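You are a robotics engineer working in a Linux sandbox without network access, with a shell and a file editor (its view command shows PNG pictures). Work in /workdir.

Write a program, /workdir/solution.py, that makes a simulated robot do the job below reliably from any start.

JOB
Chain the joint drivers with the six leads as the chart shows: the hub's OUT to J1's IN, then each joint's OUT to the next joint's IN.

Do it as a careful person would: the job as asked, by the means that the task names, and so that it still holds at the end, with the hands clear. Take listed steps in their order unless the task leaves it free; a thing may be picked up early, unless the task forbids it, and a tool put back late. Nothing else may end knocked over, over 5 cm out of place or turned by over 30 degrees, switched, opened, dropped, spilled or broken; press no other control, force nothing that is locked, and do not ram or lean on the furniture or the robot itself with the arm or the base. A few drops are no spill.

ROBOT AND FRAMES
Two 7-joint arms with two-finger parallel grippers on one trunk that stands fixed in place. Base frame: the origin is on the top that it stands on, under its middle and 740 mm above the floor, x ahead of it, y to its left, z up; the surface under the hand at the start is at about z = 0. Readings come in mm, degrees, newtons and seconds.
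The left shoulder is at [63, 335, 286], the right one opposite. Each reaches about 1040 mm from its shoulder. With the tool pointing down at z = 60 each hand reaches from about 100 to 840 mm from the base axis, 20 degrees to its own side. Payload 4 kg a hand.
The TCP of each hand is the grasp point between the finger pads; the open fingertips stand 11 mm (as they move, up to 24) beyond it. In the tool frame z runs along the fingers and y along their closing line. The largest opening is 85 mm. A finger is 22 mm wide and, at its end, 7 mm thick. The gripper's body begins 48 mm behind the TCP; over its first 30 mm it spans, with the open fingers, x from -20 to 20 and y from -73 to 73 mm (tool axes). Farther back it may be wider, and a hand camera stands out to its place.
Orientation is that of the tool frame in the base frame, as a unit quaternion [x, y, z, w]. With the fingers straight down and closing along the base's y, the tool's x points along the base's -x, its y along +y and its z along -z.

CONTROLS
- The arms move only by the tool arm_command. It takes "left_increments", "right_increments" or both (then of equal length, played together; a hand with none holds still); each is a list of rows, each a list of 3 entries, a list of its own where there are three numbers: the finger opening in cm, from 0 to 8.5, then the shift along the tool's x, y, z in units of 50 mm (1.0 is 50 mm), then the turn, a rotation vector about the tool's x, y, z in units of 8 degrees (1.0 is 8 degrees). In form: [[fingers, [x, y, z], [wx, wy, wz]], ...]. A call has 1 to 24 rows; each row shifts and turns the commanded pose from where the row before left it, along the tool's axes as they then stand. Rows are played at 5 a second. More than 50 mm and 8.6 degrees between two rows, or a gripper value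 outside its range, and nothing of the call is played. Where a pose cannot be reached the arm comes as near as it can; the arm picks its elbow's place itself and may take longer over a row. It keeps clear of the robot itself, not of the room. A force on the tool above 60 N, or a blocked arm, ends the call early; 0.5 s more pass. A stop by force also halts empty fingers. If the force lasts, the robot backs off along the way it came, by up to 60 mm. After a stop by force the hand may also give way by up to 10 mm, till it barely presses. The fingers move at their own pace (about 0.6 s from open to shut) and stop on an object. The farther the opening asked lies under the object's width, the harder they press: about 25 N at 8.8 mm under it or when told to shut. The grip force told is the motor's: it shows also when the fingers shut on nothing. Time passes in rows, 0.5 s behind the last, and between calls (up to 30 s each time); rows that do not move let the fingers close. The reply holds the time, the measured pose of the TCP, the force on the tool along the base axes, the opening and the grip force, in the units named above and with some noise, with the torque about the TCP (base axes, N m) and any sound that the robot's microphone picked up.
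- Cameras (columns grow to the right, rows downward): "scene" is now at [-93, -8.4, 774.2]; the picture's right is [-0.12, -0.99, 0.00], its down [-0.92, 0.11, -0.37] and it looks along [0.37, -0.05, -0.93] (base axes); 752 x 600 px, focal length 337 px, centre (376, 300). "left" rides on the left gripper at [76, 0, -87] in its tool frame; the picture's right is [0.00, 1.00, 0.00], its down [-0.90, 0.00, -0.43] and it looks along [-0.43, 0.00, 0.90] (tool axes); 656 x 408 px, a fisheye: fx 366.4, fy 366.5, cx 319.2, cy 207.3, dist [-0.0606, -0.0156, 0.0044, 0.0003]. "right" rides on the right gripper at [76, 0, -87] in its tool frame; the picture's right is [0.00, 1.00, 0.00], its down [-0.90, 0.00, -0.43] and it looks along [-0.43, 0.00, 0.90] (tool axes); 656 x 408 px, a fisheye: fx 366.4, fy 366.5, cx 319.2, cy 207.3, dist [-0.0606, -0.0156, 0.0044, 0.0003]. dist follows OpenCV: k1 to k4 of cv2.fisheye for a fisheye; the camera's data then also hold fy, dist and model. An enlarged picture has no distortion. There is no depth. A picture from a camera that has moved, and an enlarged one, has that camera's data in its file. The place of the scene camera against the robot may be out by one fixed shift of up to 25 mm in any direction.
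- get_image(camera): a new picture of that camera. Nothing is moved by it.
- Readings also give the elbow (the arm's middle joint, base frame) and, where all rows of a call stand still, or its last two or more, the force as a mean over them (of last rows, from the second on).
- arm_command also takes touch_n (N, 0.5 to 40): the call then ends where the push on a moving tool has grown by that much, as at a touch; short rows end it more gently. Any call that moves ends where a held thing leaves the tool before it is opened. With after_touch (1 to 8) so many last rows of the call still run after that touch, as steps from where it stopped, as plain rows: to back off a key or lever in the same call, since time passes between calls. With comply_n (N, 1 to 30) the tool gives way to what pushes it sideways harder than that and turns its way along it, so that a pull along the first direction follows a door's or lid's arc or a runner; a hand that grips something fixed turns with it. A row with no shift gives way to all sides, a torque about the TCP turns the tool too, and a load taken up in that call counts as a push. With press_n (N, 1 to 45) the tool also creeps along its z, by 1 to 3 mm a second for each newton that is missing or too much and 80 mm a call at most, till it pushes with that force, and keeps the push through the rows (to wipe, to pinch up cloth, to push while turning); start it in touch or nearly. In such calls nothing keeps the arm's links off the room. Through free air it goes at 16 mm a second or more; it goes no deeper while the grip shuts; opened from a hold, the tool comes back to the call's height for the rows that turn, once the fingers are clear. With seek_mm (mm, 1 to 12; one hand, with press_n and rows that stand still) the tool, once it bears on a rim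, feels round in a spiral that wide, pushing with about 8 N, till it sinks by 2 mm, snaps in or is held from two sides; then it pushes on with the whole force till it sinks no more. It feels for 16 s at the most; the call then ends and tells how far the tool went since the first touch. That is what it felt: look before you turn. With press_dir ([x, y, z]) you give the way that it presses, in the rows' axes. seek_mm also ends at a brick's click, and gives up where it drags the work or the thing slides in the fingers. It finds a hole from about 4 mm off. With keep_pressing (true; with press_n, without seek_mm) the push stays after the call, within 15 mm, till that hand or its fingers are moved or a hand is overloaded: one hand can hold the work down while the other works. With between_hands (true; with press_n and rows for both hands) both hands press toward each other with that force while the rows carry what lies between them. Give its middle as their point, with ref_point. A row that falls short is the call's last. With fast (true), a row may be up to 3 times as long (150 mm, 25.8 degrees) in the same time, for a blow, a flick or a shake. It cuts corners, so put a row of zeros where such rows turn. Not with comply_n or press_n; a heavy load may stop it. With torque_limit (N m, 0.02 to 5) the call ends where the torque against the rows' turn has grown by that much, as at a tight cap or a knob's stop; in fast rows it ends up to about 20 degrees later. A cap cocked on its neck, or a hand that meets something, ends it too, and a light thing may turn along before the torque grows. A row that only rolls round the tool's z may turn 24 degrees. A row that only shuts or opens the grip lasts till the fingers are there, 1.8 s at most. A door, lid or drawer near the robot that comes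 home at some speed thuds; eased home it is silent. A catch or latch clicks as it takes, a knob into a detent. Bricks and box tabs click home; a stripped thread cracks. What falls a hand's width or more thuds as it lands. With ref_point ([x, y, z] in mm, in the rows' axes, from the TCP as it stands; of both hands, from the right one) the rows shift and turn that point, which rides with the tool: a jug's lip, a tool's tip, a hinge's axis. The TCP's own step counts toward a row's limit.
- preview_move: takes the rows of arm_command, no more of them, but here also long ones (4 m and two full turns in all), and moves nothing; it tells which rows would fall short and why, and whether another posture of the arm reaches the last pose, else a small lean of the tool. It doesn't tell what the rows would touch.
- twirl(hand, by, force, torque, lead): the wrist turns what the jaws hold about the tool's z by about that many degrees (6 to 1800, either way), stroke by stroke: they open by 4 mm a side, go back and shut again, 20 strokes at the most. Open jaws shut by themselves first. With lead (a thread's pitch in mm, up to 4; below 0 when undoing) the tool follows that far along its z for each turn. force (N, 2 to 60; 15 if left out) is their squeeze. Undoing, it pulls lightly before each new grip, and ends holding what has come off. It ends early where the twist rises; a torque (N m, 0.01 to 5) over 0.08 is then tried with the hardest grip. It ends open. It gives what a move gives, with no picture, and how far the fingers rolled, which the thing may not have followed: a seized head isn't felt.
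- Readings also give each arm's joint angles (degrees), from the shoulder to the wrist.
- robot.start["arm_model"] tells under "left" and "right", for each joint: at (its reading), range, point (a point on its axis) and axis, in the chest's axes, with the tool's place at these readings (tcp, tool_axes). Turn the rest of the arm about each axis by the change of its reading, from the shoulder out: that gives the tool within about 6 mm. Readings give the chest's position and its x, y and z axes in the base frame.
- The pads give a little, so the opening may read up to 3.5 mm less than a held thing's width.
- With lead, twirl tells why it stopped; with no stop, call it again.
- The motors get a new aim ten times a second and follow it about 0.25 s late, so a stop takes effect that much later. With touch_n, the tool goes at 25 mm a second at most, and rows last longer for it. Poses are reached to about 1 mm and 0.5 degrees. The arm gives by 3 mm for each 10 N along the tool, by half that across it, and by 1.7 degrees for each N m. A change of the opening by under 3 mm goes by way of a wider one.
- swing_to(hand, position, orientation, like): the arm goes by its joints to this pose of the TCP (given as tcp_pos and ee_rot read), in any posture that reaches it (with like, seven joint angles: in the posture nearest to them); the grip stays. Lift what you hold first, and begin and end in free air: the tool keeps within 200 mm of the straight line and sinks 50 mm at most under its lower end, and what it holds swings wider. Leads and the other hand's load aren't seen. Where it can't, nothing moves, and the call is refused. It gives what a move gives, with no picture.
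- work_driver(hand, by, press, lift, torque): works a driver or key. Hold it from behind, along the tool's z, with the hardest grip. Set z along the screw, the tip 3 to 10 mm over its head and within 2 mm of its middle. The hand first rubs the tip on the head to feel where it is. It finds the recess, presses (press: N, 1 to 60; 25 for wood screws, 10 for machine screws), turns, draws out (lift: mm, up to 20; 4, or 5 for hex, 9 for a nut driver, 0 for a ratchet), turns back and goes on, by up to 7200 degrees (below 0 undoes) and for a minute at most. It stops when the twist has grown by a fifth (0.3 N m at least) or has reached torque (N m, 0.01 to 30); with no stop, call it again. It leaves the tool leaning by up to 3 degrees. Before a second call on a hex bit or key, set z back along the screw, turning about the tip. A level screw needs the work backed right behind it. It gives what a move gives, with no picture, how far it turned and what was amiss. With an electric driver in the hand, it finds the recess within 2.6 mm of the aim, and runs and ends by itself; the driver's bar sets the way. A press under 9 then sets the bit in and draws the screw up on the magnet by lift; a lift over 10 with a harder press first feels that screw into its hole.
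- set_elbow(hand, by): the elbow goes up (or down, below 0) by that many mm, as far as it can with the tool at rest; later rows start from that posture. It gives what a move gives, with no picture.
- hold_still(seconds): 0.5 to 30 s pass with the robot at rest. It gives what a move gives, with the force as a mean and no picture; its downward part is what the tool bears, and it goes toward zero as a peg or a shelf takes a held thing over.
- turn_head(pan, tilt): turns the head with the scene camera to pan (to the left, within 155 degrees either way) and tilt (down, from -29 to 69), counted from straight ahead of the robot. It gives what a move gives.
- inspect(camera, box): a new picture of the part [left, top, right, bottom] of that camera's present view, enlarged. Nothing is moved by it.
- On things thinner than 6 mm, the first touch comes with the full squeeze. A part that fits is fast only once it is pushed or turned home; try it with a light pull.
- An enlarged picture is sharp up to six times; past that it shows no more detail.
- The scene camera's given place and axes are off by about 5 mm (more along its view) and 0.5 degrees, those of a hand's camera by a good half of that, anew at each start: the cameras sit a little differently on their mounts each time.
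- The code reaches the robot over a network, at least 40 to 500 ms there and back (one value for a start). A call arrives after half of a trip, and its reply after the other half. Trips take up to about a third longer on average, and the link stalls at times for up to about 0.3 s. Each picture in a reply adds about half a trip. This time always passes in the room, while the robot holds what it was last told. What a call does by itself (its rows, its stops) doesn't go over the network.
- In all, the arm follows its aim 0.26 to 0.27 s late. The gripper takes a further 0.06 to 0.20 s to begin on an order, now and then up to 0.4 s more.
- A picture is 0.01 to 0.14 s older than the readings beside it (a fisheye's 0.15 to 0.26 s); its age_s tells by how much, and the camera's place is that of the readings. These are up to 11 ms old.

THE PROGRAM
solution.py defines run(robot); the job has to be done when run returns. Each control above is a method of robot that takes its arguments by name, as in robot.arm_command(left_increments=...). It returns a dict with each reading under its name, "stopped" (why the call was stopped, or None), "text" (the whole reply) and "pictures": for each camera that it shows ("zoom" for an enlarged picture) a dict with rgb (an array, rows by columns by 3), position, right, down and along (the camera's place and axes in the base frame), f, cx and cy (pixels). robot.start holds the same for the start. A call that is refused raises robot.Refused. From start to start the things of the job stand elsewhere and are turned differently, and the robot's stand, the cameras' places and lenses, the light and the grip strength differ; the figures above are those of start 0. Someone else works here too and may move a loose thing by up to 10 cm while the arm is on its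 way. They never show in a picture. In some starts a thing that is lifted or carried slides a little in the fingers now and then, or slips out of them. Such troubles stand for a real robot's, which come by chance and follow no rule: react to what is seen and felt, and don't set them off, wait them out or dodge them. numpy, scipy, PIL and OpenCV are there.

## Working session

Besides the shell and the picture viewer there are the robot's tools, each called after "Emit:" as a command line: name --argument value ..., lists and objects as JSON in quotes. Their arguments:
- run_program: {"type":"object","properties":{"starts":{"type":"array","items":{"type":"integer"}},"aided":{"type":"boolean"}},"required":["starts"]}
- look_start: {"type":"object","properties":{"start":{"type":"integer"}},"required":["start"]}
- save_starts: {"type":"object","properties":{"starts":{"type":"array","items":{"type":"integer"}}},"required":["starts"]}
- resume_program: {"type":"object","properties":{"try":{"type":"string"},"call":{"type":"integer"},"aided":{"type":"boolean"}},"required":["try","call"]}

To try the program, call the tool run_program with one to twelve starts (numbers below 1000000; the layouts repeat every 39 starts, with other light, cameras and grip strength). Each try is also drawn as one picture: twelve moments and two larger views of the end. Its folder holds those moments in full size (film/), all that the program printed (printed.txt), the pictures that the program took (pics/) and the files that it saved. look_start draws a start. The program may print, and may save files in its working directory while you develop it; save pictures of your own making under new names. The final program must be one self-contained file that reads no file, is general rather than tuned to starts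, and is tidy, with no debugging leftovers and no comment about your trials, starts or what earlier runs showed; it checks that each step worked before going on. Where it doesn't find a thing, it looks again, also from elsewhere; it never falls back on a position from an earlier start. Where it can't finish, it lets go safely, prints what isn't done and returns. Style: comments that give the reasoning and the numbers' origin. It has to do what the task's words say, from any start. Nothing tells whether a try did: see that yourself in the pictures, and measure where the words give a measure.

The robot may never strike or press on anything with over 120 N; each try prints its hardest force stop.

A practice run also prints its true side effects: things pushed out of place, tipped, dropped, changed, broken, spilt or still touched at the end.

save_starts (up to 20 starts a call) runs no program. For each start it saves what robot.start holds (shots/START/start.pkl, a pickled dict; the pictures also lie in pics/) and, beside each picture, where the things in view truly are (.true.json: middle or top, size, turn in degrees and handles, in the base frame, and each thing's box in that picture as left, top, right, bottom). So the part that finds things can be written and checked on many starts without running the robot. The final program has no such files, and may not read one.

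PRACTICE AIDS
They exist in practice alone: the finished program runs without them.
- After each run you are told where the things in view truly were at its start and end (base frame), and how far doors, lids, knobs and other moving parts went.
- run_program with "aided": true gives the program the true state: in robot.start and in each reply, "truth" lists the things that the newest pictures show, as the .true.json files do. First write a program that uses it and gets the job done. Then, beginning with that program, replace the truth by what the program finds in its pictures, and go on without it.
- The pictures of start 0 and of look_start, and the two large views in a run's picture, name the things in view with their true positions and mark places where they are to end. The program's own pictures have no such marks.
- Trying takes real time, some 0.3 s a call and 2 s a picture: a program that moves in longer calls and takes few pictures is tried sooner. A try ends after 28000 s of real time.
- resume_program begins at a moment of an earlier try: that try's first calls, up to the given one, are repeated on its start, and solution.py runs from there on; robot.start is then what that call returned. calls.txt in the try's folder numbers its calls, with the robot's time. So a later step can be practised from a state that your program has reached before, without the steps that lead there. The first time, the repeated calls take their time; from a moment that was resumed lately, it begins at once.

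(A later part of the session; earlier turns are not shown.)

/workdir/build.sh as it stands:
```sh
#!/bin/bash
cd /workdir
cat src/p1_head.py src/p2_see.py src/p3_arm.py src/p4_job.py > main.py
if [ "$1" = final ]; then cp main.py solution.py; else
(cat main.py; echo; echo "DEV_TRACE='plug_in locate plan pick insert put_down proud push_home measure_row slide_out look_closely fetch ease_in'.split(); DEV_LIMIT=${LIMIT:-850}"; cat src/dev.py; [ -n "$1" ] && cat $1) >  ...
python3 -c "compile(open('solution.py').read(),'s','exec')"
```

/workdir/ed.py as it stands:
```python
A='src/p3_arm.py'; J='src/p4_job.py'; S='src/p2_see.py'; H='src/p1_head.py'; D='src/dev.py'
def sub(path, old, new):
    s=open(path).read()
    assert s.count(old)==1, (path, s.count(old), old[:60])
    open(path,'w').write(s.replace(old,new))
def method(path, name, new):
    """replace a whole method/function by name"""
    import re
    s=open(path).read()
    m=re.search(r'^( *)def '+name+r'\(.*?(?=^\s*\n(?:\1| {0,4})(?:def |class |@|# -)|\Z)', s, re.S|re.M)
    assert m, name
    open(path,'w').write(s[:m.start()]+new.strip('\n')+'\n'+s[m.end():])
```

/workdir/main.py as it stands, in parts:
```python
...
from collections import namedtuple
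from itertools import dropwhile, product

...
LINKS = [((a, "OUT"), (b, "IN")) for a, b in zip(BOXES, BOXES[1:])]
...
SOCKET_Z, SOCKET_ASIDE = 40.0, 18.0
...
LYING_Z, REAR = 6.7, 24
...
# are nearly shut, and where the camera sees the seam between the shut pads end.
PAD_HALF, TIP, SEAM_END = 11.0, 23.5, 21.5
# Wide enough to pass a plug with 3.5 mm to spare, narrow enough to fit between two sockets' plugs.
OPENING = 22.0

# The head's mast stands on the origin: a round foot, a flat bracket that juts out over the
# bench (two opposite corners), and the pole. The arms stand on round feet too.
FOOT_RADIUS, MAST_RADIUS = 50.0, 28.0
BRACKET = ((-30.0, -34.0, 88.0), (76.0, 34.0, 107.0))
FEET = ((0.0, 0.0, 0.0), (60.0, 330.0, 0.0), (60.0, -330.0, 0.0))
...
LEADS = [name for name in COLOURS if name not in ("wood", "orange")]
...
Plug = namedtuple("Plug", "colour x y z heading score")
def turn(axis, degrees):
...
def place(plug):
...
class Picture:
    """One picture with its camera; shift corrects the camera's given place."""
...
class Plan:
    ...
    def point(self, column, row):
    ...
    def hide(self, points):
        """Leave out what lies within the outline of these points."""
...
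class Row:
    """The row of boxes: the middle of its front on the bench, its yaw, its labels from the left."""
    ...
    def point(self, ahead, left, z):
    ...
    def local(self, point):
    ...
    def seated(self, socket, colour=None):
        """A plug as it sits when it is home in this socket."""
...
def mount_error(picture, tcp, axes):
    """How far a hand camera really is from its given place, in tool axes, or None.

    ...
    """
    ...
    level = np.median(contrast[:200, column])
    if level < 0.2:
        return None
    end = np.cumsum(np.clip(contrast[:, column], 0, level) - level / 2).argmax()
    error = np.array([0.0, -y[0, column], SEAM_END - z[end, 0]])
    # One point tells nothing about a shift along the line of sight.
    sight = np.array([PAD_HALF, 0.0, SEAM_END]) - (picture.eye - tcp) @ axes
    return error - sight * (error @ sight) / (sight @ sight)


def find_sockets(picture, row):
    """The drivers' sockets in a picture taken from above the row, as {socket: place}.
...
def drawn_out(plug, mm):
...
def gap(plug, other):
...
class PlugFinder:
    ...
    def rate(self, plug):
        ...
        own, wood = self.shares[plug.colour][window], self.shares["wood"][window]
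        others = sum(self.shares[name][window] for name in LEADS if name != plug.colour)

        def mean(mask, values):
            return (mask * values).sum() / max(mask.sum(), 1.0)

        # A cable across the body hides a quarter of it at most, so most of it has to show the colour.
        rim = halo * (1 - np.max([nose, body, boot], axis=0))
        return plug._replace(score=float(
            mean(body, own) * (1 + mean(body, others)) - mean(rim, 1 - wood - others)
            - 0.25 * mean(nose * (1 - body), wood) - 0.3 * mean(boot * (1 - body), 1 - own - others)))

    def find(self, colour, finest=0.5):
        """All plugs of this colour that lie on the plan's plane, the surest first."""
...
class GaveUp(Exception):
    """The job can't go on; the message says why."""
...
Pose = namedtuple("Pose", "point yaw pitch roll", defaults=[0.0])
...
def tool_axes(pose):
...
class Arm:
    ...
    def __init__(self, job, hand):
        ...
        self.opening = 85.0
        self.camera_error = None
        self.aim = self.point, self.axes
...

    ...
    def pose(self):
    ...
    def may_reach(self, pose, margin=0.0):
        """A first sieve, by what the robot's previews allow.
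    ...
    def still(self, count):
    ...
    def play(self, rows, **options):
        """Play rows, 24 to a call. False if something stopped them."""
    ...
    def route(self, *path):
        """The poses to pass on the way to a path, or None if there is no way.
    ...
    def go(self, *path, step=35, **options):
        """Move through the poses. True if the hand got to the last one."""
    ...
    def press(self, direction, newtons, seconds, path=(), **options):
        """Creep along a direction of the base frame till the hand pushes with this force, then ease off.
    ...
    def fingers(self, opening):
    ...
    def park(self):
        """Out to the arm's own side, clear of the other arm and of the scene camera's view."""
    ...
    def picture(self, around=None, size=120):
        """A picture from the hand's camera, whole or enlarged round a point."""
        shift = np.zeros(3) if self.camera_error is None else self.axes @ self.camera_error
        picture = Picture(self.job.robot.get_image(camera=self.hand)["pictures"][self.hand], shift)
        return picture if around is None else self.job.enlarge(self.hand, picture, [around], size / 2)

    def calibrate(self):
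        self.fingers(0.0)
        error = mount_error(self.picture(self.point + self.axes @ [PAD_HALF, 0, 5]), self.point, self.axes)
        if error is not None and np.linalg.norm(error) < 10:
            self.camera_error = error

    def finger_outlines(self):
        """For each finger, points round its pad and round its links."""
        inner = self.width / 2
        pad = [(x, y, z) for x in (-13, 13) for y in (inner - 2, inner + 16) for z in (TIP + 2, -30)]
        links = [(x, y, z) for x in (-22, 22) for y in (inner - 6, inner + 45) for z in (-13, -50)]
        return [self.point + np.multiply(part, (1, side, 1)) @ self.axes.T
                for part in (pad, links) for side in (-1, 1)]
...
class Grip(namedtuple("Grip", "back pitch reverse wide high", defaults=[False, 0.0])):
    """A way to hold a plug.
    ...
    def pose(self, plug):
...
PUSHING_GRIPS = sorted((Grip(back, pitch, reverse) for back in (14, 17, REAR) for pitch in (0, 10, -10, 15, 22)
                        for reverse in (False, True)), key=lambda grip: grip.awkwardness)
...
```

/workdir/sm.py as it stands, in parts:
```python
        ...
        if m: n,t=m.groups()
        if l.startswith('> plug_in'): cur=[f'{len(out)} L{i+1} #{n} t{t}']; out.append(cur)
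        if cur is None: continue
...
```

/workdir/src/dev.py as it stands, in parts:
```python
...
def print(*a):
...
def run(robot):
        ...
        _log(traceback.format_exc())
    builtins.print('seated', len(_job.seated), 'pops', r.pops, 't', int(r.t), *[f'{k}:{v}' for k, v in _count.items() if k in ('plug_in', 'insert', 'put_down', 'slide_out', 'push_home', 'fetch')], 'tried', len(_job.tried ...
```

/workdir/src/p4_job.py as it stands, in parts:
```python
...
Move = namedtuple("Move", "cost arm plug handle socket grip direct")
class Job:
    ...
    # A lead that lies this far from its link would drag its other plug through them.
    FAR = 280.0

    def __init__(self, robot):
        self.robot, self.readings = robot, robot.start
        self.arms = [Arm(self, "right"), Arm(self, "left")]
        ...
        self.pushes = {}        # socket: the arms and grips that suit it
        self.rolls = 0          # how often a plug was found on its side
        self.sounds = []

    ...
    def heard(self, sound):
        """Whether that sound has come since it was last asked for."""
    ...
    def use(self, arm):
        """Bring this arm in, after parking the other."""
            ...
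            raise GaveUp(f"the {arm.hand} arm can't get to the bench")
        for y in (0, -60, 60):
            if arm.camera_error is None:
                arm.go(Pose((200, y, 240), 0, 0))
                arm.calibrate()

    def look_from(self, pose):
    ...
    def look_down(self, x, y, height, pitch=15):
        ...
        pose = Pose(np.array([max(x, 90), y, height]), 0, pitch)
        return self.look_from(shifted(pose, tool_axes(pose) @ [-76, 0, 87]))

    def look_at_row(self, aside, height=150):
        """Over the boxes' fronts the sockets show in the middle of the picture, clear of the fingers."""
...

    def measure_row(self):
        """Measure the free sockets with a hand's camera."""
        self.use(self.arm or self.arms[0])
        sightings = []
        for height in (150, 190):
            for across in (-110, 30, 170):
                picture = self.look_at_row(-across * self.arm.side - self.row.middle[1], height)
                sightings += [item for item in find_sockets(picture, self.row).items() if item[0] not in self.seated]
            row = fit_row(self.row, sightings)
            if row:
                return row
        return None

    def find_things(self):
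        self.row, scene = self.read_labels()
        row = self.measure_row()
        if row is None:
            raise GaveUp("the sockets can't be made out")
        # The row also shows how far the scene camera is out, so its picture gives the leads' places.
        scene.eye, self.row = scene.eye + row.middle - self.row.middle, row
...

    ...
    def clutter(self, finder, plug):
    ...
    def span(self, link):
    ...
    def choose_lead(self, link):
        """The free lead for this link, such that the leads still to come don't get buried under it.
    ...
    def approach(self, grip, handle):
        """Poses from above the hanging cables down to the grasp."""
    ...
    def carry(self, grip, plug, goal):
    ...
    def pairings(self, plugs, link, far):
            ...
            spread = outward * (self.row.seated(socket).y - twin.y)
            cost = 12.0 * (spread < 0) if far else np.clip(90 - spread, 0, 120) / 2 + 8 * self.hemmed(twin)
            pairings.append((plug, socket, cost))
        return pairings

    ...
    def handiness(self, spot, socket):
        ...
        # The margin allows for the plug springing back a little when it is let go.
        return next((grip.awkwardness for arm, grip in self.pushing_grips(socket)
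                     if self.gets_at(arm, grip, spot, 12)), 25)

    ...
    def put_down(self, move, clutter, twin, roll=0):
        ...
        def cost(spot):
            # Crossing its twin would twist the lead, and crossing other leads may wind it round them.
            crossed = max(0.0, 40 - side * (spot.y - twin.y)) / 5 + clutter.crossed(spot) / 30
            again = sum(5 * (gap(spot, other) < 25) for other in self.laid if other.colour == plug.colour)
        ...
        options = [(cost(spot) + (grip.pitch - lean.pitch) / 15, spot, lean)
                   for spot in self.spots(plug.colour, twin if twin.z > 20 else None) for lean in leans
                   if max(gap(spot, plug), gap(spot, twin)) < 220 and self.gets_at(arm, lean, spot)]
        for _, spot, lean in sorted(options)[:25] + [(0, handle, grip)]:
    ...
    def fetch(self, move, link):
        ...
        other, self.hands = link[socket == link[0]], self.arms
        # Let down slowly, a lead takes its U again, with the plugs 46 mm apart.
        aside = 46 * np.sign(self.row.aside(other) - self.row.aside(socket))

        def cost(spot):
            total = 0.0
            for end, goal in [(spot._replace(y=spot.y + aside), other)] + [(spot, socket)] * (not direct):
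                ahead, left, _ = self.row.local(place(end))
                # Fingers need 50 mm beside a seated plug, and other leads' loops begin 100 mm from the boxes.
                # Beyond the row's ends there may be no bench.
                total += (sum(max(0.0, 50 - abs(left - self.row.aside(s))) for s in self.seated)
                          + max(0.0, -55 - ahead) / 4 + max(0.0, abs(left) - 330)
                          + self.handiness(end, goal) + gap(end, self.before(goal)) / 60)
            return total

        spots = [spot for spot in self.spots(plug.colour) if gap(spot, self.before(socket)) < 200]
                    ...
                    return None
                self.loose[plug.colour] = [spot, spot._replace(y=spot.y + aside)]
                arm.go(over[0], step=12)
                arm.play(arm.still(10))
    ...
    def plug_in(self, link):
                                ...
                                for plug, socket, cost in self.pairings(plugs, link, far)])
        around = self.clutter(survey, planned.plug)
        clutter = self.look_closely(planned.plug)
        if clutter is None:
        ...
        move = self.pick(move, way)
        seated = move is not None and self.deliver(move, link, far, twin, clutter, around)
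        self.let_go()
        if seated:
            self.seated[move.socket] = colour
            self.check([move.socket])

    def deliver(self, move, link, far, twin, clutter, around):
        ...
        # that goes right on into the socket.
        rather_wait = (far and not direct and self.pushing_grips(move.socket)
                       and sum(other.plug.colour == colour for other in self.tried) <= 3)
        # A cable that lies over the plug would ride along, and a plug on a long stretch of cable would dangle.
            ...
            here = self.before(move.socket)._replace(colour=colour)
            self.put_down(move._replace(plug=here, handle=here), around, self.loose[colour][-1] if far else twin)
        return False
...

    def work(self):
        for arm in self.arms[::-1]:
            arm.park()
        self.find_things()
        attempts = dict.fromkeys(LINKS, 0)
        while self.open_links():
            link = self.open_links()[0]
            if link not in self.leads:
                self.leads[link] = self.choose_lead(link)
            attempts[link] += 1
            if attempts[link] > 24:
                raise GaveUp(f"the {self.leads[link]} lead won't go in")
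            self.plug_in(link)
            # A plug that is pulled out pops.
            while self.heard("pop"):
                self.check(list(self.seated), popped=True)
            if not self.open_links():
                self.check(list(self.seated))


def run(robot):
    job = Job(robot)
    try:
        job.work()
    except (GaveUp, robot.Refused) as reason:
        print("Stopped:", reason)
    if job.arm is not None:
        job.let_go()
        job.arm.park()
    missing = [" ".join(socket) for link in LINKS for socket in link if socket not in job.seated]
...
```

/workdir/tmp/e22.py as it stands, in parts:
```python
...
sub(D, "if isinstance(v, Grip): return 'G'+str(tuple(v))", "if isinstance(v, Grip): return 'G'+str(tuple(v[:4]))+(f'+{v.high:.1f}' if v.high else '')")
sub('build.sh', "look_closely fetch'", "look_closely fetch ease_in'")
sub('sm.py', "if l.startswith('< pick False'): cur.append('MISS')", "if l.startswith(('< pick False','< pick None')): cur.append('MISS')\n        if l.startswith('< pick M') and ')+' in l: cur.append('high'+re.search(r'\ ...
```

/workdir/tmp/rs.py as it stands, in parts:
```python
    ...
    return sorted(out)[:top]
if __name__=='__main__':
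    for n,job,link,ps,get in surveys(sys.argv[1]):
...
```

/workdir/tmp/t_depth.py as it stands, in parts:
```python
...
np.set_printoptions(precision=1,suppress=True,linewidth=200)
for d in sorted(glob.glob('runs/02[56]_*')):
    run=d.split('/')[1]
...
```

View /workdir/tmp/m.png

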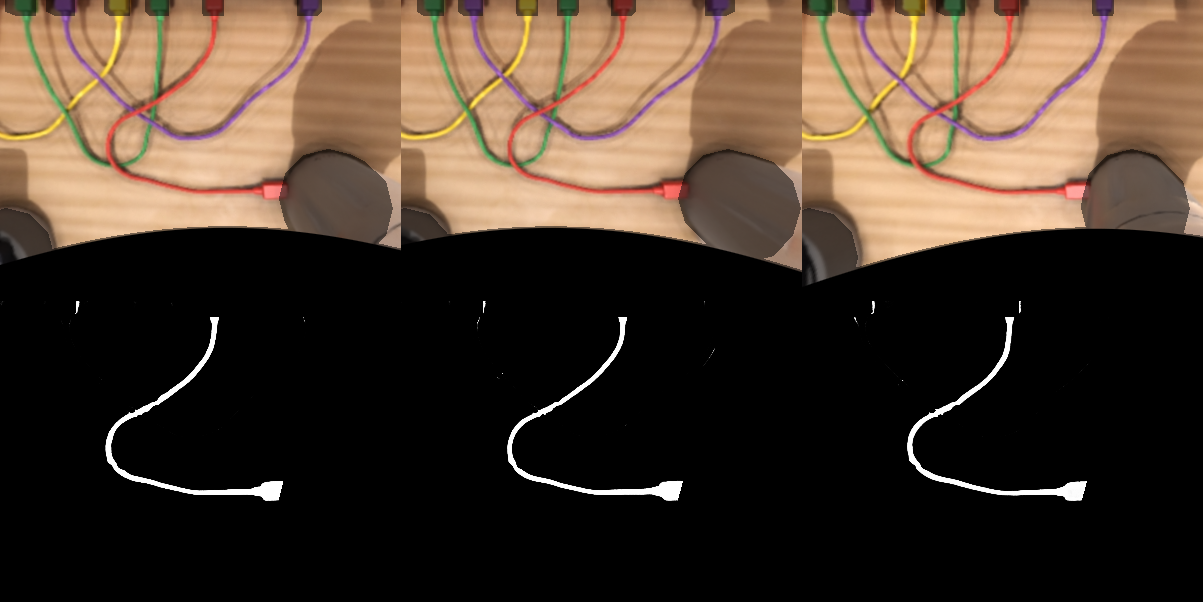

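```bash
cd /workdir && cp -r src bak/src_026 && cat > tmp/e4.py <<'E'
import sys; sys.path.insert(0,'/workdir')
from ed import *
sub(H,'from itertools import dropwhile, product','from itertools import combinations, dropwhile, product')
sub(H,'''PAD_HALF, TIP, SEAM_END = 11.0, 23.5, 21.5
''','''PAD_HALF, TIP, SEAM_END = 11.0, 23.5, 21.5
# The hand camera's given place in tool axes, and its line of sight to that end.
CAMERA = np.array([76.0, 0.0, -87.0])
SIGHT = (PAD_HALF, 0.0, SEAM_END) - CAMERA
''')
sub(S,'''    if level < 0.2:
        return None
    end = np.cumsum(np.clip(contrast[:, column], 0, level) - level / 2).argmax()
    error = np.array([0.0, -y[0, column], SEAM_END - z[end, 0]])
    # One point tells nothing about a shift along the line of sight.
    sight = np.array([PAD_HALF, 0.0, SEAM_END]) - (picture.eye - tcp) @ axes
    return error - sight * (error @ sight) / (sight @ sight)
''','''    if level < 0.2:
        return None
    end = np.cumsum(np.clip(contrast[:, column], 0, level) - level / 2).argmax()
    error = np.array([0.0, -y[0, column], SEAM_END - z[end, 0]])
    # One point tells nothing about a shift along the line of sight.
    return error - SIGHT * (error @ SIGHT) / (SIGHT @ SIGHT)
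''')
method(S,'fit_row','''
def height_error(pictures, row):
    """How much higher than given the camera was for these pictures of the row: the boxes then look too narrow."""
    errors = []
    for picture in pictures:
        found = find_sockets(picture, row)
        errors += [(picture.eye[2] - SOCKET_Z) * (abs(row.aside(a) - row.aside(b)) / np.linalg.norm(found[a] - found[b]) - 1)
                   for a, b in combinations(found, 2) if a[0] != b[0]]
    return np.clip(np.median(errors), -12, 12) if len(errors) > 3 else 0.0


def fit_row(row, sightings):
    """The row laid through (socket, place) pairs, or None if they are too few or over a third of them disagree."""
    for _ in range(len(sightings) // 3 if len(sightings) >= 8 else 0):
        asides = np.array([row.aside(socket) for socket, _ in sightings])
        places = np.array([point[:2] for _, point in sightings])
        stride = np.polyfit(asides, places, 1)[0]
        stride /= np.linalg.norm(stride)
        middles = places - np.outer(asides, stride)
        astray = np.linalg.norm(middles - np.median(middles, axis=0), axis=1)
        if astray.max() < 2.5:
            return Row(middles.mean(0), np.degrees(np.arctan2(-stride[0], stride[1])), row.labels)
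        del sightings[astray.argmax()]
    return None
''')
sub(S,'''        # A cable across the body hides a quarter of it at most, so most of it has to show the colour.
        rim = halo * (1 - np.max([nose, body, boot], axis=0))
        return plug._replace(score=float(
            mean(body, own) * (1 + mean(body, others)) - mean(rim, 1 - wood - others)
''','''        # A cable across the body hides a quarter of it at most, so most of it has to show the colour.
        # As much again may lie under the robot's feet or the mast's bracket.
        rim, seen = halo * (1 - np.max([nose, body, boot], axis=0)), self.plan.seen[window]
        return plug._replace(score=float(
            mean(body, own) * (1 + mean(body, others)) / max(mean(body, seen), 0.75) - mean(rim, seen - wood - others)
''')
sub(A,'self.camera_error = None','self.camera_error = np.zeros(3)')
sub(A,'''        shift = np.zeros(3) if self.camera_error is None else self.axes @ self.camera_error
        picture = Picture(self.job.robot.get_image(camera=self.hand)["pictures"][self.hand], shift)
''','''        picture = Picture(self.job.robot.get_image(camera=self.hand)["pictures"][self.hand], self.axes @ self.camera_error)
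''')
method(A,'calibrate','''
    def calibrate(self):
        """Correct the camera's place by the look of the shut fingers; another place gives another background."""
        self.opening = 0.0
        for y in (0, -60, 60):
            self.go(Pose((200, y, 240), 0, 0))
            self.fingers(0.0)
            error = mount_error(self.picture(self.point + self.axes @ [PAD_HALF, 0, 5]), self.point, self.axes)
            if error is not None and np.linalg.norm(error) < 10:
                self.camera_error += error
                return
''')
sub(J,'''        for y in (0, -60, 60):
            if arm.camera_error is None:
                arm.go(Pose((200, y, 240), 0, 0))
                arm.calibrate()
''','')
sub(J,'tool_axes(pose) @ [-76, 0, 87]','-tool_axes(pose) @ CAMERA')
method(J,'measure_row','''
    def measure_row(self):
        """Measure the sockets with both hands' cameras, which calibrates these as well."""
        for height in (150, 190):
            sightings = []
            for arm in self.arms[::-1]:
                self.use(arm)
                arm.calibrate()
                pictures = [self.look_at_row(-across * arm.side - self.row.middle[1], height) for across in (-110, 30, 170)]
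                error = -SIGHT / SIGHT[2] * height_error(pictures, self.row)
                arm.camera_error += error
                for picture in pictures:
                    picture.eye += arm.axes @ error
                    sightings += find_sockets(picture, self.row).items()
            row = fit_row(self.row, sightings)
            if row:
                return row
        raise GaveUp("the sockets can't be made out")
''')
sub(J,'''        row = self.measure_row()
        if row is None:
            raise GaveUp("the sockets can't be made out")
''','''        row = self.measure_row()
''')
sub(J,'''            cost = 12.0 * (spread < 0) if far else np.clip(90 - spread, 0, 120) / 2 + 8 * self.hemmed(twin)
''','''            cost = np.clip(90 - spread, 0, 120) / 2 + 8 * self.hemmed(twin)
            if far:
                # Carried by its leading leg, a lead trails its other plug toward the open middle of the bench.
                cost = 30.0 * (spread < 0)
''')
sub(J,'''for arm, grip in self.pushing_grips(socket)
                     if self.gets_at''','''for arm, grip in self.pushing_grips(socket) or product(self.hands, PUSHING_GRIPS)
                     if self.gets_at''')
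sub(J,'''max(0.0, 40 - side * (spot.y - twin.y)) / 5''','''max(0.0, 40 - side * (spot.y - twin.y)) / 3''')
sub(J,'''                   for spot in self.spots(plug.colour, twin if twin.z > 20 else None) for lean in leans
''','''                   for spot in self.spots(plug.colour, twin if twin.z > 20 else None) + [drawn_out(clutter.plug, 15)]
                   for lean in leans
''')
sub(J,'''        # Let down slowly, a lead takes its U again, with the plugs 46 mm apart.
        aside = 46 * np.sign(self.row.aside(other) - self.row.aside(socket))

        def cost(spot):
            total = 0.0
            for end, goal in [(spot._replace(y=spot.y + aside), other)] + [(spot, socket)] * (not direct):
                ahead, left, _ = self.row.local(place(end))
                # Fingers need 50 mm beside a seated plug, and other leads' loops begin 100 mm from the boxes.
                # Beyond the row's ends there may be no bench.
                total += (sum(max(0.0, 50 - abs(left - self.row.aside(s))) for s in self.seated)
                          + max(0.0, -55 - ahead) / 4 + max(0.0, abs(left) - 330)
                          + self.handiness(end, goal) + gap(end, self.before(goal)) / 60)
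            return total
''','''        side = np.sign(self.row.aside(other) - self.row.aside(socket))

        def landings(spot):
            """Where the plugs come to lie: the lead takes its U again, and that springs back and round."""
            ends = [(other, 55, 98, 52)] if direct else [(other, 92, 58, 37), (socket, 18, 6, 20)]
            return [(spot._replace(x=spot.x - back, y=spot.y + side * aside, heading=spot.heading + side * angle), goal)
                    for goal, back, aside, angle in ends]

        def cost(spot):
            ahead, left, _ = self.row.local(place(spot))
            # The U's legs come down 46 mm apart, and should keep 50 mm from the seated plugs. Other leads' loops
            # begin 100 mm from the boxes, and beyond the row's ends there may be no bench.
            legs = [left + 46 * side] + [left] * (not direct)
            return (sum(max(0.0, 50 - abs(leg - self.row.aside(s))) for leg in legs for s in self.seated)
                    + max(0.0, -55 - ahead) / 2 + max(0.0, abs(left) - 330) + gap(spot, self.before(socket)) / 60
                    + sum(self.handiness(*landing) for landing in landings(spot)))
''')
sub(J,'''                self.loose[plug.colour] = [spot, spot._replace(y=spot.y + aside)]
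''','''                self.loose[plug.colour] = [end for end, _ in landings(spot)]
''')
sub(J,'self.loose[colour][-1] if far else twin','self.loose[colour][0] if far else twin')
sub(J,'''(far and not direct and self.pushing_grips(move.socket)
''','''(far and not direct and (self.pushing_grips(move.socket) or not grip.on_body)
''')
sub(J,'''        self.rolls = 0 ''','''        self.effort = 0.0       # the cost of the moves since a plug last went in
        self.rolls = 0 ''')
sub(J,'''        around = self.clutter(survey, planned.plug)
''','''        self.effort += planned.cost + 5
        around = self.clutter(survey, planned.plug)
''')
sub(J,'''        seated = move is not None and self.deliver(move, link, far, twin, clutter, around)
        self.let_go()
        if seated:
            self.seated[move.socket] = colour
            self.check([move.socket])
''','''        self.finish(move, move is not None and self.deliver(move, link, far, twin, clutter, around))

    def finish(self, move, snapped):
        self.let_go()
        if snapped:
            self.seated[move.socket], self.effort = move.plug.colour, 0.0
            self.check([move.socket])
''')
method(J,'push_home','''
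    def take_hold(self, socket, out, first):
        """Shut the fingers on a plug that stands so many mm out of its socket. Returns the grip, or None."""
        plug = drawn_out(self.row.seated(socket), out)
        for arm, grip in product(sorted(self.arms, key=lambda a: a is not first), PUSHING_GRIPS):
            if self.inserts(arm, grip, socket):
                self.use(arm)
                arm.opening = OPENING
                above, _, grasp = path = self.approach(grip, plug)
                way = arm.route(*path)
                if way is not None and arm.go(*way, above):
                    arm.go(grasp, step=5, touch_n=6)
                    arm.fingers(0.0)
                    return grip if arm.width > 12 else None
        return None

    def push_home(self, socket, out):
        """Press in a plug that stands out of its socket by so many mm, or else draw it out. True if it is home."""
        grip, home = self.take_hold(socket, out, self.arm), False
        if grip is not None:
            self.heard("snap")
            self.arm.press(self.row.ahead, 22, 2.0)
            # One that only seemed to stand out doesn't snap.
            home = self.heard("snap") or out < 6 or self.ease_in(socket)
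            if not home:
                self.arm.go(grip.pose(self.before(socket)), step=4)
        self.let_go()
        return home

    def start_over(self, link):
        """Pull out a lead's first plug and lift the lead by it, to free the second one from where it is stuck."""
        socket = next(socket for socket in link if socket in self.seated)
        self.effort = 0.0
        grip = self.take_hold(socket, 0.0, max(self.arms, key=lambda arm: arm.side * self.span(link).mean()))
        move = None
        if grip is not None:
            plug = self.before(socket)._replace(colour=self.seated.pop(socket))
            self.arm.go(grip.pose(plug), step=3)
            move = self.fetch(Move(0.0, self.arm, plug, plug, socket, grip, True), link)
        self.finish(move, move is not None and self.take_to_socket(move))
''')
method(J,'work','''
    def work(self):
        for arm in self.arms[::-1]:
            arm.park()
        self.find_things()
        attempts = dict.fromkeys(LINKS, 0)
        while self.open_links():
            link = self.open_links()[0]
            if link not in self.leads:
                self.leads[link] = self.choose_lead(link)
            attempts[link] += 1
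            if attempts[link] > 30:
                raise GaveUp(f"the {self.leads[link]} lead won't go in")
            half_in = any(socket in self.seated for socket in link)
            try:
                if half_in and self.effort > self.PATIENCE:
                    self.start_over(link)
                else:
                    self.plug_in(link)
            except GaveUp:
                if not half_in or self.effort == np.inf:
                    raise
                self.effort = np.inf
            # A plug that is pulled out pops.
            while self.heard("pop"):
                self.check(list(self.seated), popped=True)
            if not self.open_links():
                self.check(list(self.seated))
''')
sub(J,'''    FAR = 280.0
''','''    FAR = 280.0
    # A plain move costs 5 and one among hanging cables 50. A second plug that takes more than this is stuck.
    PATIENCE = 110.0
''')
sub(J,'''            self.arm.go(grip.pose(plug), step=3)
''','''            self.arm.go(grip.pose(plug), step=3)
            self.heard("pop")
''')
sub(D,"'push_home', 'fetch')","'push_home', 'fetch', 'start_over')")
sub('build.sh',"fetch ease_in","fetch ease_in start_over take_hold")
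sub('sm.py',"if l.startswith('> plug_in'): cur=[f'{len(out)} L{i+1} #{n} t{t}']; out.append(cur)","if l.startswith(('> plug_in','> start_over')): cur=[f'{len(out)} L{i+1} #{n} t{t}'+' START-OVER'*('over' in l)]; out.append(cur)")
E
python3 tmp/e4.py && ./build.sh final && python3 tmp/t_f.py && cat > tmp/t_fetch.py <<'E'
import sys; sys.path.insert(0,'/workdir/tmp')
from rp import *
import time
for fx,my in ((267,-60),(267,-10),(267,-110),(217,-60),(217,-10),(217,-110)):
  for socket,direct,grip in ((('J5','OUT'),True,Grip(24,15,False)),(('J5','OUT'),False,Grip(14,0,False)),(('J6','IN'),True,Grip(14,0,False))):
    job=Job(R); job.row=Row((fx,my),0,"HUB J2 J1 J4 J3 J6 J5".split()); arm=job.arm=job.arms[0]
    job.seated={s:1 for l in LINKS[:5] for s in l}
    log=[]
    def allows(*path):
        ok=all(arm.may_reach(p) for p in path[2:])
        if ok and len(log)<3: log.append(np.round(path[2].point[:2]+(25+grip.back,0)).tolist())
        return False
    arm.allows=allows
    p=Plug('red',200,200,LYING_Z,0,1); t=time.time()
    job.fetch(Move(0,arm,p,p,socket,grip,direct),LINKS[5])
    print(fx,my,socket,direct,log,round(time.time()-t,1))
E
python3 tmp/t_fetch.py
```

```text
401 [[71.88, -285.61, 6.7, -86.0, 0.92], [71.4, -285.77, 6.7, -87.5, 0.92]]
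414 [[70.79, -283.79, 6.7, -89.0, 0.9], [71.43, -283.78, 6.7, -87.5, 0.92]]
449 [[71.1, -286.94, 6.7, -87.5, 0.9], [69.76, -286.66, 6.7, -90.5, 0.86]]
267 -60 ('J5', 'OUT') True [[238.0, -284.0], [238.0, -268.0], [218.0, -268.0]] 1.1
267 -60 ('J5', 'OUT') False [[232.0, -236.0], [192.0, -252.0], [212.0, -236.0]] 2.2
267 -60 ('J6', 'IN') True [[232.0, -172.0], [232.0, -156.0], [212.0, -156.0]] 1.5
267 -10 ('J5', 'OUT') True [[238.0, -234.0], [218.0, -234.0], [238.0, -218.0]] 1.7
267 -10 ('J5', 'OUT') False [[232.0, -202.0], [192.0, -202.0], [192.0, -202.0]] 3.1
267 -10 ('J6', 'IN') True [[232.0, -154.0], [232.0, -138.0], [232.0, -122.0]] 1.6
267 -110 ('J5', 'OUT') True [[238.0, -318.0], [238.0, -334.0], [218.0, -318.0]] 1.2
267 -110 ('J5', 'OUT') False [[232.0, -286.0], [232.0, -270.0], [212.0, -286.0]] 1.9
267 -110 ('J6', 'IN') True [] 0.5
217 -60 ('J5', 'OUT') True [] 1.3
217 -60 ('J5', 'OUT') False [[142.0, -236.0], [142.0, -220.0]] 1.7
217 -60 ('J6', 'IN') True [] 0.7
217 -10 ('J5', 'OUT') True [[188.0, -218.0], [168.0, -218.0], [188.0, -202.0]] 2.0
217 -10 ('J5', 'OUT') False [[142.0, -202.0], [182.0, -186.0], [142.0, -218.0]] 2.3
217 -10 ('J6', 'IN') True [[182.0, -122.0], [182.0, -106.0], [162.0, -106.0]] 1.0
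217 -110 ('J5', 'OUT') True [] 0.7
217 -110 ('J5', 'OUT') False [[142.0, -430.0]] 0.9
217 -110 ('J6', 'IN') True [] 0.4
```

```bash
cd /workdir && cat > tmp/t_push.py <<'E'
import sys; sys.path.insert(0,'/workdir/tmp')
from rp import *
for fx,my in ((267,-60),(267,-10),(267,-110),(217,-60),(217,-10),(217,-110)):
    job=Job(R); job.row=Row((fx,my),0,"HUB J2 J1 J4 J3 J6 J5".split())
    out=[]
    for s in [('HUB','OUT'),('J2','IN'),('J3','OUT'),('J6','IN'),('J5','IN'),('J5','OUT')]:
        out.append(s[0]+s[1][0]+' '+' '.join(a.hand[0]+':'+','.join(f'{g.back}/{g.pitch}{"R"*g.reverse}' for b,g in [x for x in job.pushing_grips(s) if x[0] is a][:2]) for a in job.arms))
    print(fx,my,*out,sep=' | ')
print([a.wrist_length for a in job.arms],[a.shoulder for a in job.arms])
E
python3 tmp/t_push.py; ls runs | grep "start21$\|start27$"; python3 sm.py $(ls runs | grep "start21$" | tail -1) | tail -12
```

```text
267 | -60 | HUBO r:14/0,17/0 l:17/10,24/10 | J2I r:14/0,17/0 l:14/0,17/0 | J3O r:14/0,17/0 l:14/0,17/0 | J6I r:17/10,24/10 l:14/0,17/0 | J5I r:24/15,24/22 l:14/0,17/0 | J5O r:24/15,24/22 l:14/0,17/0
267 | -10 | HUBO r:14/0,17/0 l:17/10,24/10 | J2I r:14/0,17/0 l:17/10,24/10 | J3O r:14/0,17/0 l:14/0,17/0 | J6I r:14/0,17/0 l:14/0,17/0 | J5I r:17/10,24/15 l:14/0,17/0 | J5O r:24/15,24/22 l:14/0,17/0
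267 | -110 | HUBO r:14/0,17/0 l:14/0,17/0 | J2I r:14/0,17/0 l:14/0,17/0 | J3O r:17/10,24/10 l:14/0,17/0 | J6I r:17/10,24/15 l:14/0,17/0 | J5I r:24/15,24/22 l:14/0,17/0 | J5O r:24/15,24/22 l:
217 | -60 | HUBO r:14/0,17/0 l:24/15,24/22 | J2I r:14/0,17/0 l:14/0,17/0 | J3O r:17/10,24/10 l:14/0,17/0 | J6I r:24/22,24/22R l:14/0,17/0 | J5I r: l:14/0R,24/15 | J5O r: l:14/0R,17/0R
217 | -10 | HUBO r:14/0,17/0 l:24/22,24/22R | J2I r:14/0,17/0 l:24/15,24/22 | J3O r:14/0,17/0 l:14/0,17/0 | J6I r:17/10,24/10 l:14/0,17/0 | J5I r:24/22,24/22R l:14/0,17/0 | J5O r:24/22,24/22R l:17/10,14/0R
217 | -110 | HUBO r:14/0,17/0 l:17/10,24/10 | J2I r:14/0,17/0 l:14/0,17/0 | J3O r:24/22,24/22R l:14/0,17/0 | J6I r:24/22,24/22R l:17/10,24/10 | J5I r: l:14/0R,24/15 | J5O r:24/22,24/22R l:
[np.float64(309.5002584813137), np.float64(309.50008077543373)] [array([  63.7, -333.7,  285.8]), array([ 62.4, 334.8, 285.8])]
009_start21
009_start27
010_start27
014_start21
016_start27
020_start21
020_start27
9 L414 #282 t433 l blu(207,-106,h-11,0.96) J1O c23.7 g45/10n stg put touch#310
10 L457 #312 t469 l blu(119,-134,h-57,0.87) J1O c15.5 g-12/22 stg put
11 L496 #337 t505 l blu(120,-78,h-49,0.89) J1O c3.0 g14/0R dir seek seek seek NOT-IN put
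12 L560 #385 t588 l blu(154,-123,h-45,0.87) J1O c0.0 g14/0 dir touch#406 put touch#409
13 L600 #411 t628 l blu(159,-126,h-46,0.87) J1O c7.5 g17/10 dir touch#429 put
14 L637 #434 t662 l blu(162,-64,h-36,0.87) J1O c1.5 g17/10 dir slide(147,-76) touch#458 put
15 L686 #467 t705 l blu(141,-97,h-44,0.88) J1O c1.5 g17/10 dir touch#489 put touch#494
16 L729 #496 t744 l blu(99,-116,h-58,0.83) J1O c14.0 g24/0Rn dir touch#507 MISS
17 L754 #509 t764 l blu(99,-116,h-58,0.84) J1O c21.3 g24/10n dir touch#522 MISS
18 L783 #526 t788 l blu(99,-116,h-58,0.83) J1O c28.3 g45/15 stg MISS
19 L813 #544 t811 l blu(97,-117,h-61,0.79) J1O c26.3 g24/0Rn dir touch#563 MISS
20 L848 #567 t840 l blu(97,-117,h-61,0.80) J1O c29.5 g45/22 stg MISS PRINT Stopped: the blue lead won't go in ~
```

```bash
cd /workdir && cat > tmp/e5.py <<'E'
import sys; sys.path.insert(0,'/workdir')
from ed import *
method(J,'fetch','''
    def fetch(self, move, link):
        """Lift a whole lead by the held plug, carry it over the others and let it down by its link.

        If the move is direct, the plug itself stays in the air, and the move from there on is returned.
        """
        _, arm, plug, handle, socket, grip, direct = move
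        other, self.hands = link[socket == link[0]], self.arms
        side = np.sign(self.row.aside(other) - self.row.aside(socket))

        def landings(spot):
            """Where the plugs come to lie: the lead takes its U again, and that springs back and round."""
            ends = [(other, 55, 98, 52)] if direct else [(other, 92, 58, 37), (socket, 18, 6, 20)]
            return [(spot._replace(x=spot.x - back, y=spot.y + side * aside, heading=spot.heading + side * angle), goal)
                    for goal, back, aside, angle in ends]

        def cost(spot):
            total = sum(self.handiness(*landing) for landing in landings(spot))
            # The U's legs come down 46 mm apart, and should keep 50 mm from the seated plugs. Other leads' loops
            # begin 100 mm from the boxes, and beyond the row's ends there may be no bench.
            for leg, goal in [(spot._replace(y=spot.y + 46 * side), other)] + [(spot, socket)] * (not direct):
                ahead, left, _ = self.row.local(place(leg))
                total += (sum(max(0.0, 50 - abs(left - self.row.aside(s))) for s in self.seated)
                          + max(0.0, -55 - ahead) / 4 + max(0.0, abs(left) - 330) + gap(leg, self.before(goal)) / 60)
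            return total

        def descents(spot):
            # The hanging plug meets the bench first, and must not swing onto the boxes.
            over = [grip.pose(drawn_out(spot, 25)._replace(z=z)) for z in (self.FETCH_Z, 250)]
            if direct:
                return [over + [grip.pose(self.before(socket)._replace(y=spot.y, z=self.CARRY_Z))]]
            # A plug that is only let go may as well hang its nose, if the arm has to lean more than it did.
            leans = [grip._replace(pitch=grip.pitch + more) for more in (0, 10, 20, 30)]
            return [over + [lean.pose(spot._replace(z=z)) for z in (self.CARRY_Z, LYING_Z + 1)]
                    for lean in leans if self.gets_at(arm, lean, spot)]

        options = [(spot, path) for spot in self.spots(plug.colour) if gap(spot, self.before(socket)) < 200
                   for path in descents(spot) if all(map(arm.may_reach, path))]
        top = plug._replace(x=200, y=np.clip(plug.y, -170, 170), z=self.FETCH_Z, heading=0)
        lift = [self.carry(grip, handle, top)[0], grip.pose(top)]
        for spot, path in sorted(options, key=lambda option: cost(option[0]))[:40]:
            if not arm.allows(*lift, *path):
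                continue
            if not arm.go(*lift, step=5, touch_n=7):
                # The lead has caught on another one.
                arm.go(lift[0], grip.pose(handle._replace(z=LYING_Z + 3)), step=5, touch_n=7)
                return None
            self.loose[plug.colour] = [end for end, _ in landings(spot)]
            arm.go(path[0], step=12)
            arm.play(arm.still(10))
            arm.go(*path[1:3], step=12)
            if direct:
                low = self.before(socket)._replace(colour=plug.colour, y=spot.y, z=self.CARRY_Z)
                return move._replace(plug=low, handle=low)
            arm.go(path[3], step=5, touch_n=5)
            break
        return None
''')
E
python3 tmp/e5.py && ./build.sh final && sed -i 's/Grip(24,15,False)),((/Grip(24,15 if fx>250 else 22,False)),((/' tmp/t_fetch.py && python3 tmp/t_fetch.py
cat > tmp/t_rate.py <<'E'
import sys; sys.path.insert(0,'/workdir/tmp')
from rs import *
from multiprocessing import Pool
def one(run):
    out=[]
    for n,job,link,ps,get in surveys(run):
        f=get()
        ring = FOOT_RADIUS * np.array([turn("z", angle)[:, 0] for angle in range(0, 360, 30)])
        for foot in FEET: f.plan.hide(np.vstack([foot + ring, foot + ring + (0, 0, 30)]))
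        f.plan.hide([(x, y, z) for x, _, _ in BRACKET for _, y, _ in BRACKET for _, _, z in BRACKET])
        for k in f.shares: f.shares[k]=f.shares[k]*f.plan.seen
        new=f.find(ps[0].colour)
        extra=[q for q in new if all(gap(p,q)>8 for p in ps)]
        if extra: out.append(f'{run} {n} '+str([np.round(p[1:],2).tolist() for p in ps])+' extra '+str([np.round(p[1:],2).tolist() for p in extra]))
    return out
if __name__=='__main__':
    runs=[d.split('/')[1] for d in sorted(glob.glob('runs/02[56]_*'))]
    for o in Pool(8).map(one,runs):
        for l in o: print(l)
E
nproc; time python3 tmp/t_rate.py
```

```text
267 -60 ('J5', 'OUT') True [[238.0, -268.0], [238.0, -284.0], [218.0, -268.0]] 1.2
267 -60 ('J5', 'OUT') False [[232.0, -236.0], [192.0, -252.0], [212.0, -236.0]] 1.8
267 -60 ('J6', 'IN') True [[232.0, -172.0], [232.0, -156.0], [212.0, -156.0]] 0.6
267 -10 ('J5', 'OUT') True [[238.0, -218.0], [238.0, -234.0], [218.0, -218.0]] 1.2
267 -10 ('J5', 'OUT') False [[232.0, -202.0], [192.0, -202.0], [192.0, -202.0]] 2.5
267 -10 ('J6', 'IN') True [[232.0, -154.0], [232.0, -138.0], [212.0, -138.0]] 0.5
267 -110 ('J5', 'OUT') True [[238.0, -318.0], [238.0, -334.0], [218.0, -318.0]] 0.9
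267 -110 ('J5', 'OUT') False [[232.0, -286.0], [232.0, -270.0], [212.0, -286.0]] 1.0
267 -110 ('J6', 'IN') True [[232.0, -190.0], [212.0, -190.0], [192.0, -190.0]] 0.2
217 -60 ('J5', 'OUT') True [[191.0, -268.0], [191.0, -284.0], [171.0, -268.0]] 0.8
217 -60 ('J5', 'OUT') False [[142.0, -236.0], [142.0, -220.0], [142.0, -204.0]] 0.6
217 -60 ('J6', 'IN') True [[182.0, -140.0], [162.0, -140.0], [182.0, -60.0]] 0.4
217 -10 ('J5', 'OUT') True [[191.0, -218.0], [191.0, -234.0], [171.0, -218.0]] 2.0
217 -10 ('J5', 'OUT') False [[142.0, -202.0], [182.0, -186.0], [142.0, -218.0]] 1.9
217 -10 ('J6', 'IN') True [[182.0, -122.0], [182.0, -106.0], [162.0, -106.0]] 0.6
217 -110 ('J5', 'OUT') True [[191.0, -318.0], [171.0, -318.0], [191.0, -334.0]] 0.8
217 -110 ('J5', 'OUT') False [[142.0, -430.0], [142.0, -238.0], [142.0, -222.0]] 0.5
217 -110 ('J6', 'IN') True [[182.0, -110.0], [162.0, -110.0], [182.0, -94.0]] 0.2
2
025_start1 0 [[113.0, 110.4, 6.7, 24.5, 0.84], [134.0, 61.8, 6.7, 23.0, 0.7]] extra [[-6.35, 377.71, 6.7, 86.0, 0.68]]
025_start1 1 [[157.9, 44.1, 6.7, -58.5, 0.78]] extra [[11.45, 315.5, 6.7, -57.0, 0.59]]
025_start1 10 [[194.1, -163.0, 6.7, -49.0, 0.55]] extra [[248.47, -3.26, 6.7, -3.0, 0.59]]
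025_start1 14 [[209.0, -166.0, 6.7, -49.0, 0.56]] extra [[248.62, -1.3, 6.7, -8.0, 0.51]]
025_start11 1 [[218.1, 150.0, 6.7, 27.5, 0.87]] extra [[155.58, -168.97, 6.7, -70.5, 0.71]]
025_start13 1 [[165.3, 117.4, 6.7, -34.0, 0.82]] extra [[133.87, 265.06, 6.7, 171.0, 0.56]]
025_start14 0 [[202.3, 172.1, 6.7, -9.0, 0.85], [193.9, 119.8, 6.7, -9.0, 0.85]] extra [[3.81, 388.71, 6.7, -133.5, 0.47]]
025_start14 1 [[196.6, 115.5, 6.7, -37.0, 0.82]] extra [[200.67, 268.15, 6.7, 169.0, 0.63], [3.26, 390.54, 6.7, -144.0, 0.46]]
025_start14 8 [[214.0, -105.5, 6.7, 6.0, 0.86], [195.8, -181.1, 6.7, -27.5, 0.86]] extra [[36.47, -117.48, 6.7, -173.5, 0.53]]
025_start15 2 [[146.9, 62.3, 6.7, -54.0, 0.85]] extra [[-8.52, 360.0, 6.7, 106.0, 0.88]]
025_start17 0 [[139.4, 110.1, 6.7, -11.0, 0.86], [130.2, 58.5, 6.7, -11.0, 0.64]] extra [[-9.49, 372.33, 6.7, 95.5, 0.73]]
025_start17 1 [[145.9, 64.5, 6.7, -55.5, 0.88]] extra [[-3.53, 335.93, 6.7, -84.5, 0.78]]
025_start19 0 [[228.4, 114.3, 6.7, -26.0, 0.9], [205.5, 67.2, 6.7, -23.0, 0.84]] extra [[-6.84, 381.67, 6.7, 86.0, 0.62]]
025_start19 1 [[205.4, 65.7, 6.7, -26.0, 0.86]] extra [[-8.83, 355.79, 6.7, 106.0, 0.87]]
025_start20 1 [[192.7, 70.9, 6.7, -51.0, 0.86]] extra [[-4.66, 363.21, 6.7, 98.5, 0.52]]
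025_start22 1 [[182.4, 112.4, 6.7, -47.5, 0.86]] extra [[70.17, 402.84, 6.7, 0.0, 0.9]]
025_start6 0 [[117.8, 119.6, 6.7, 18.5, 0.89], [133.6, 64.6, 6.7, 21.5, 0.66]] extra [[-7.41, 377.8, 6.7, 76.0, 0.53]]
025_start6 1 [[164.2, 55.2, 6.7, -52.5, 0.84]] extra [[187.19, -265.78, 6.7, -45.5, 0.84], [-5.79, 344.6, 6.7, 111.0, 0.82]]
025_start7 0 [[158.5, 108.5, 6.7, 0.0, 0.84], [159.5, 56.5, 6.7, 0.0, 0.83]] extra [[-8.25, 375.98, 6.7, 91.0, 0.78]]
025_start7 1 [[167.2, 45.7, 6.7, -54.0, 0.84]] extra [[10.42, 318.13, 6.7, -55.5, 0.63], [225.17, -266.85, 6.7, -68.0, 0.49]]
025_start8 1 [[74.6, 89.7, 6.7, -37.0, 0.83]] extra [[98.02, 369.7, 6.7, -88.0, 0.53], [165.35, 264.77, 6.7, 15.5, 0.45]]
026_start23 1 [[190.1, 66.6, 6.7, -43.0, 0.85]] extra [[251.11, -254.89, 6.7, -50.0, 0.83], [-5.32, 360.83, 6.7, 100.0, 0.62]]
026_start24 0 [[217.2, 113.6, 6.7, -17.0, 0.9], [201.3, 63.9, 6.7, -17.0, 0.87]] extra [[-6.84, 381.67, 6.7, 86.0, 0.64]]
026_start24 1 [[202.6, 61.4, 6.7, -37.0, 0.87]] extra [[-7.2, 352.78, 6.7, 106.0, 0.81]]
026_start28 0 [[190.7, 68.6, 6.7, 24.5, 0.88], [172.2, 116.9, 6.7, 26.0, 0.86]] extra [[-6.05, 383.76, 6.7, 86.0, 0.61]]
026_start28 5 [[207.2, -87.2, 6.7, -43.0, 0.88]] extra [[89.69, 51.49, 6.7, -91.0, 0.46]]
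026_start30 0 [[217.9, 161.7, 6.7, -11.0, 0.82], [207.3, 110.3, 6.7, -11.0, 0.78]] extra [[296.75, 297.13, 6.7, 43.0, 0.76]]
026_start30 1 [[223.6, 167.6, 6.7, 29.0, 0.75]] extra [[282.81, 281.21, 6.7, -137.0, 0.65]]
026_start32 0 [[228.7, 66.1, 6.7, 17.0, 0.88], [213.4, 114.8, 6.7, 17.0, 0.84]] extra [[-4.84, 383.37, 6.7, 86.0, 0.65]]
026_start32 1 [[233.3, 63.9, 6.7, -29.0, 0.84]] extra [[-5.37, 357.59, 6.7, 101.5, 0.47]]
026_start32 11 [[154.5, -166.6, 6.7, -66.0, 0.5]] extra [[71.81, -279.72, 6.7, -87.5, 0.62]]
026_start32 12 [[154.7, -167.0, 6.7, -66.0, 0.5]] extra [[72.33, -279.59, 6.7, -86.0, 0.51]]
026_start37 0 [[159.2, 119.2, 6.7, -18.5, 0.85], [146.3, 66.3, 6.7, -17.0, 0.79]] extra [[-4.74, 381.4, 6.7, 71.5, 0.53]]
026_start60 1 [[97.2, 7.4, 6.7, -21.5, 0.86], [139.5, 81.7, 6.7, -4.5, 0.85]] extra [[3.89, 332.95, 6.7, 114.0, 0.52]]
026_start60 3 [[161.5, 49.6, 6.7, -26.0, 0.89]] extra [[4.28, 334.42, 6.7, 111.0, 0.56]]
026_start60 17 [[154.4, -90.6, 6.7, -54.0, 0.87], [113.8, -103.4, 6.7, -71.0, 0.86]] extra [[61.29, 46.87, 6.7, 132.0, 0.47]]
026_start60 18 [[153.2, -92.0, 6.7, -55.5, 0.86], [113.8, -103.3, 6.7, -71.0, 0.86]] extra [[61.48, 45.8, 6.7, 132.5, 0.51]]
026_start74 1 [[145.4, 53.4, 6.7, -43.0, 0.85]] extra [[8.62, 324.73, 6.7, -66.0, 0.74], [128.87, 213.06, 6.7, 171.0, 0.54]]
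real	2m58.167s
user	5m22.619s
sys	0m7.197s
```

```bash
cd /workdir && cat > tmp/e6.py <<'E'
import sys; sys.path.insert(0,'/workdir')
from ed import *
sub(S,'''        # As much again may lie under the robot's feet or the mast's bracket.
        rim, seen = halo * (1 - np.max([nose, body, boot], axis=0)), self.plan.seen[window]
        return plug._replace(score=float(
            mean(body, own) * (1 + mean(body, others)) / max(mean(body, seen), 0.75) - mean(rim, seen - wood - others)
''','''        rim = halo * (1 - np.max([nose, body, boot], axis=0))
        return plug._replace(score=float(
            mean(body, own) * (1 + mean(body, others)) - mean(rim, 1 - wood - others)
''')
sub(S,'''        others = sum(self.shares[name][window] for name in LEADS if name != plug.colour)

        def mean''','''        others = sum(self.shares[name][window] for name in LEADS if name != plug.colour)
        if plug.colour != "white":
            # A plug may lie partly under the robot, whose own pale parts could pass for a white one.
            others = others + 0.7 * ~self.plan.seen[window]

        def mean''')
sub('tmp/t_rate.py',"        f=get()\n","        if ps[0].colour=='white': continue\n        f=get()\n")
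E
python3 tmp/e6.py && ./build.sh final && python3 tmp/t_f.py && time python3 tmp/t_rate.py
```

```text
401 [[71.88, -285.61, 6.7, -86.0, 0.71], [71.4, -285.77, 6.7, -87.5, 0.71]]
414 [[70.79, -283.79, 6.7, -89.0, 0.69], [71.43, -283.78, 6.7, -87.5, 0.7]]
449 [[71.1, -286.94, 6.7, -87.5, 0.7], [69.76, -286.66, 6.7, -90.5, 0.67]]
025_start14 8 [[214.0, -105.5, 6.7, 6.0, 0.86], [195.8, -181.1, 6.7, -27.5, 0.86]] extra [[36.47, -117.48, 6.7, -173.5, 0.48]]
026_start28 5 [[207.2, -87.2, 6.7, -43.0, 0.88]] extra [[89.69, 51.49, 6.7, -91.0, 0.46]]
026_start32 11 [[154.5, -166.6, 6.7, -66.0, 0.5]] extra [[71.81, -279.72, 6.7, -87.5, 0.46]]
real	2m21.757s
user	4m17.103s
sys	0m6.924s
```

```bash
cd /workdir && cat > tmp/x_over.py <<'E'

_finish = Job.finish; _forced = set()
def finish(self, move, snapped):
    _finish(self, move, snapped)
    if snapped and self.row.middle[0] > 250:
        link = next(l for l in LINKS if move.socket in l)
        if LINKS.index(link) in (2, 5) and link not in _forced:
            _forced.add(link); self.effort = 999.0
Job.finish = finish
E
LIMIT=1500 ./build.sh tmp/x_over.py
```

```text
(no output)
```

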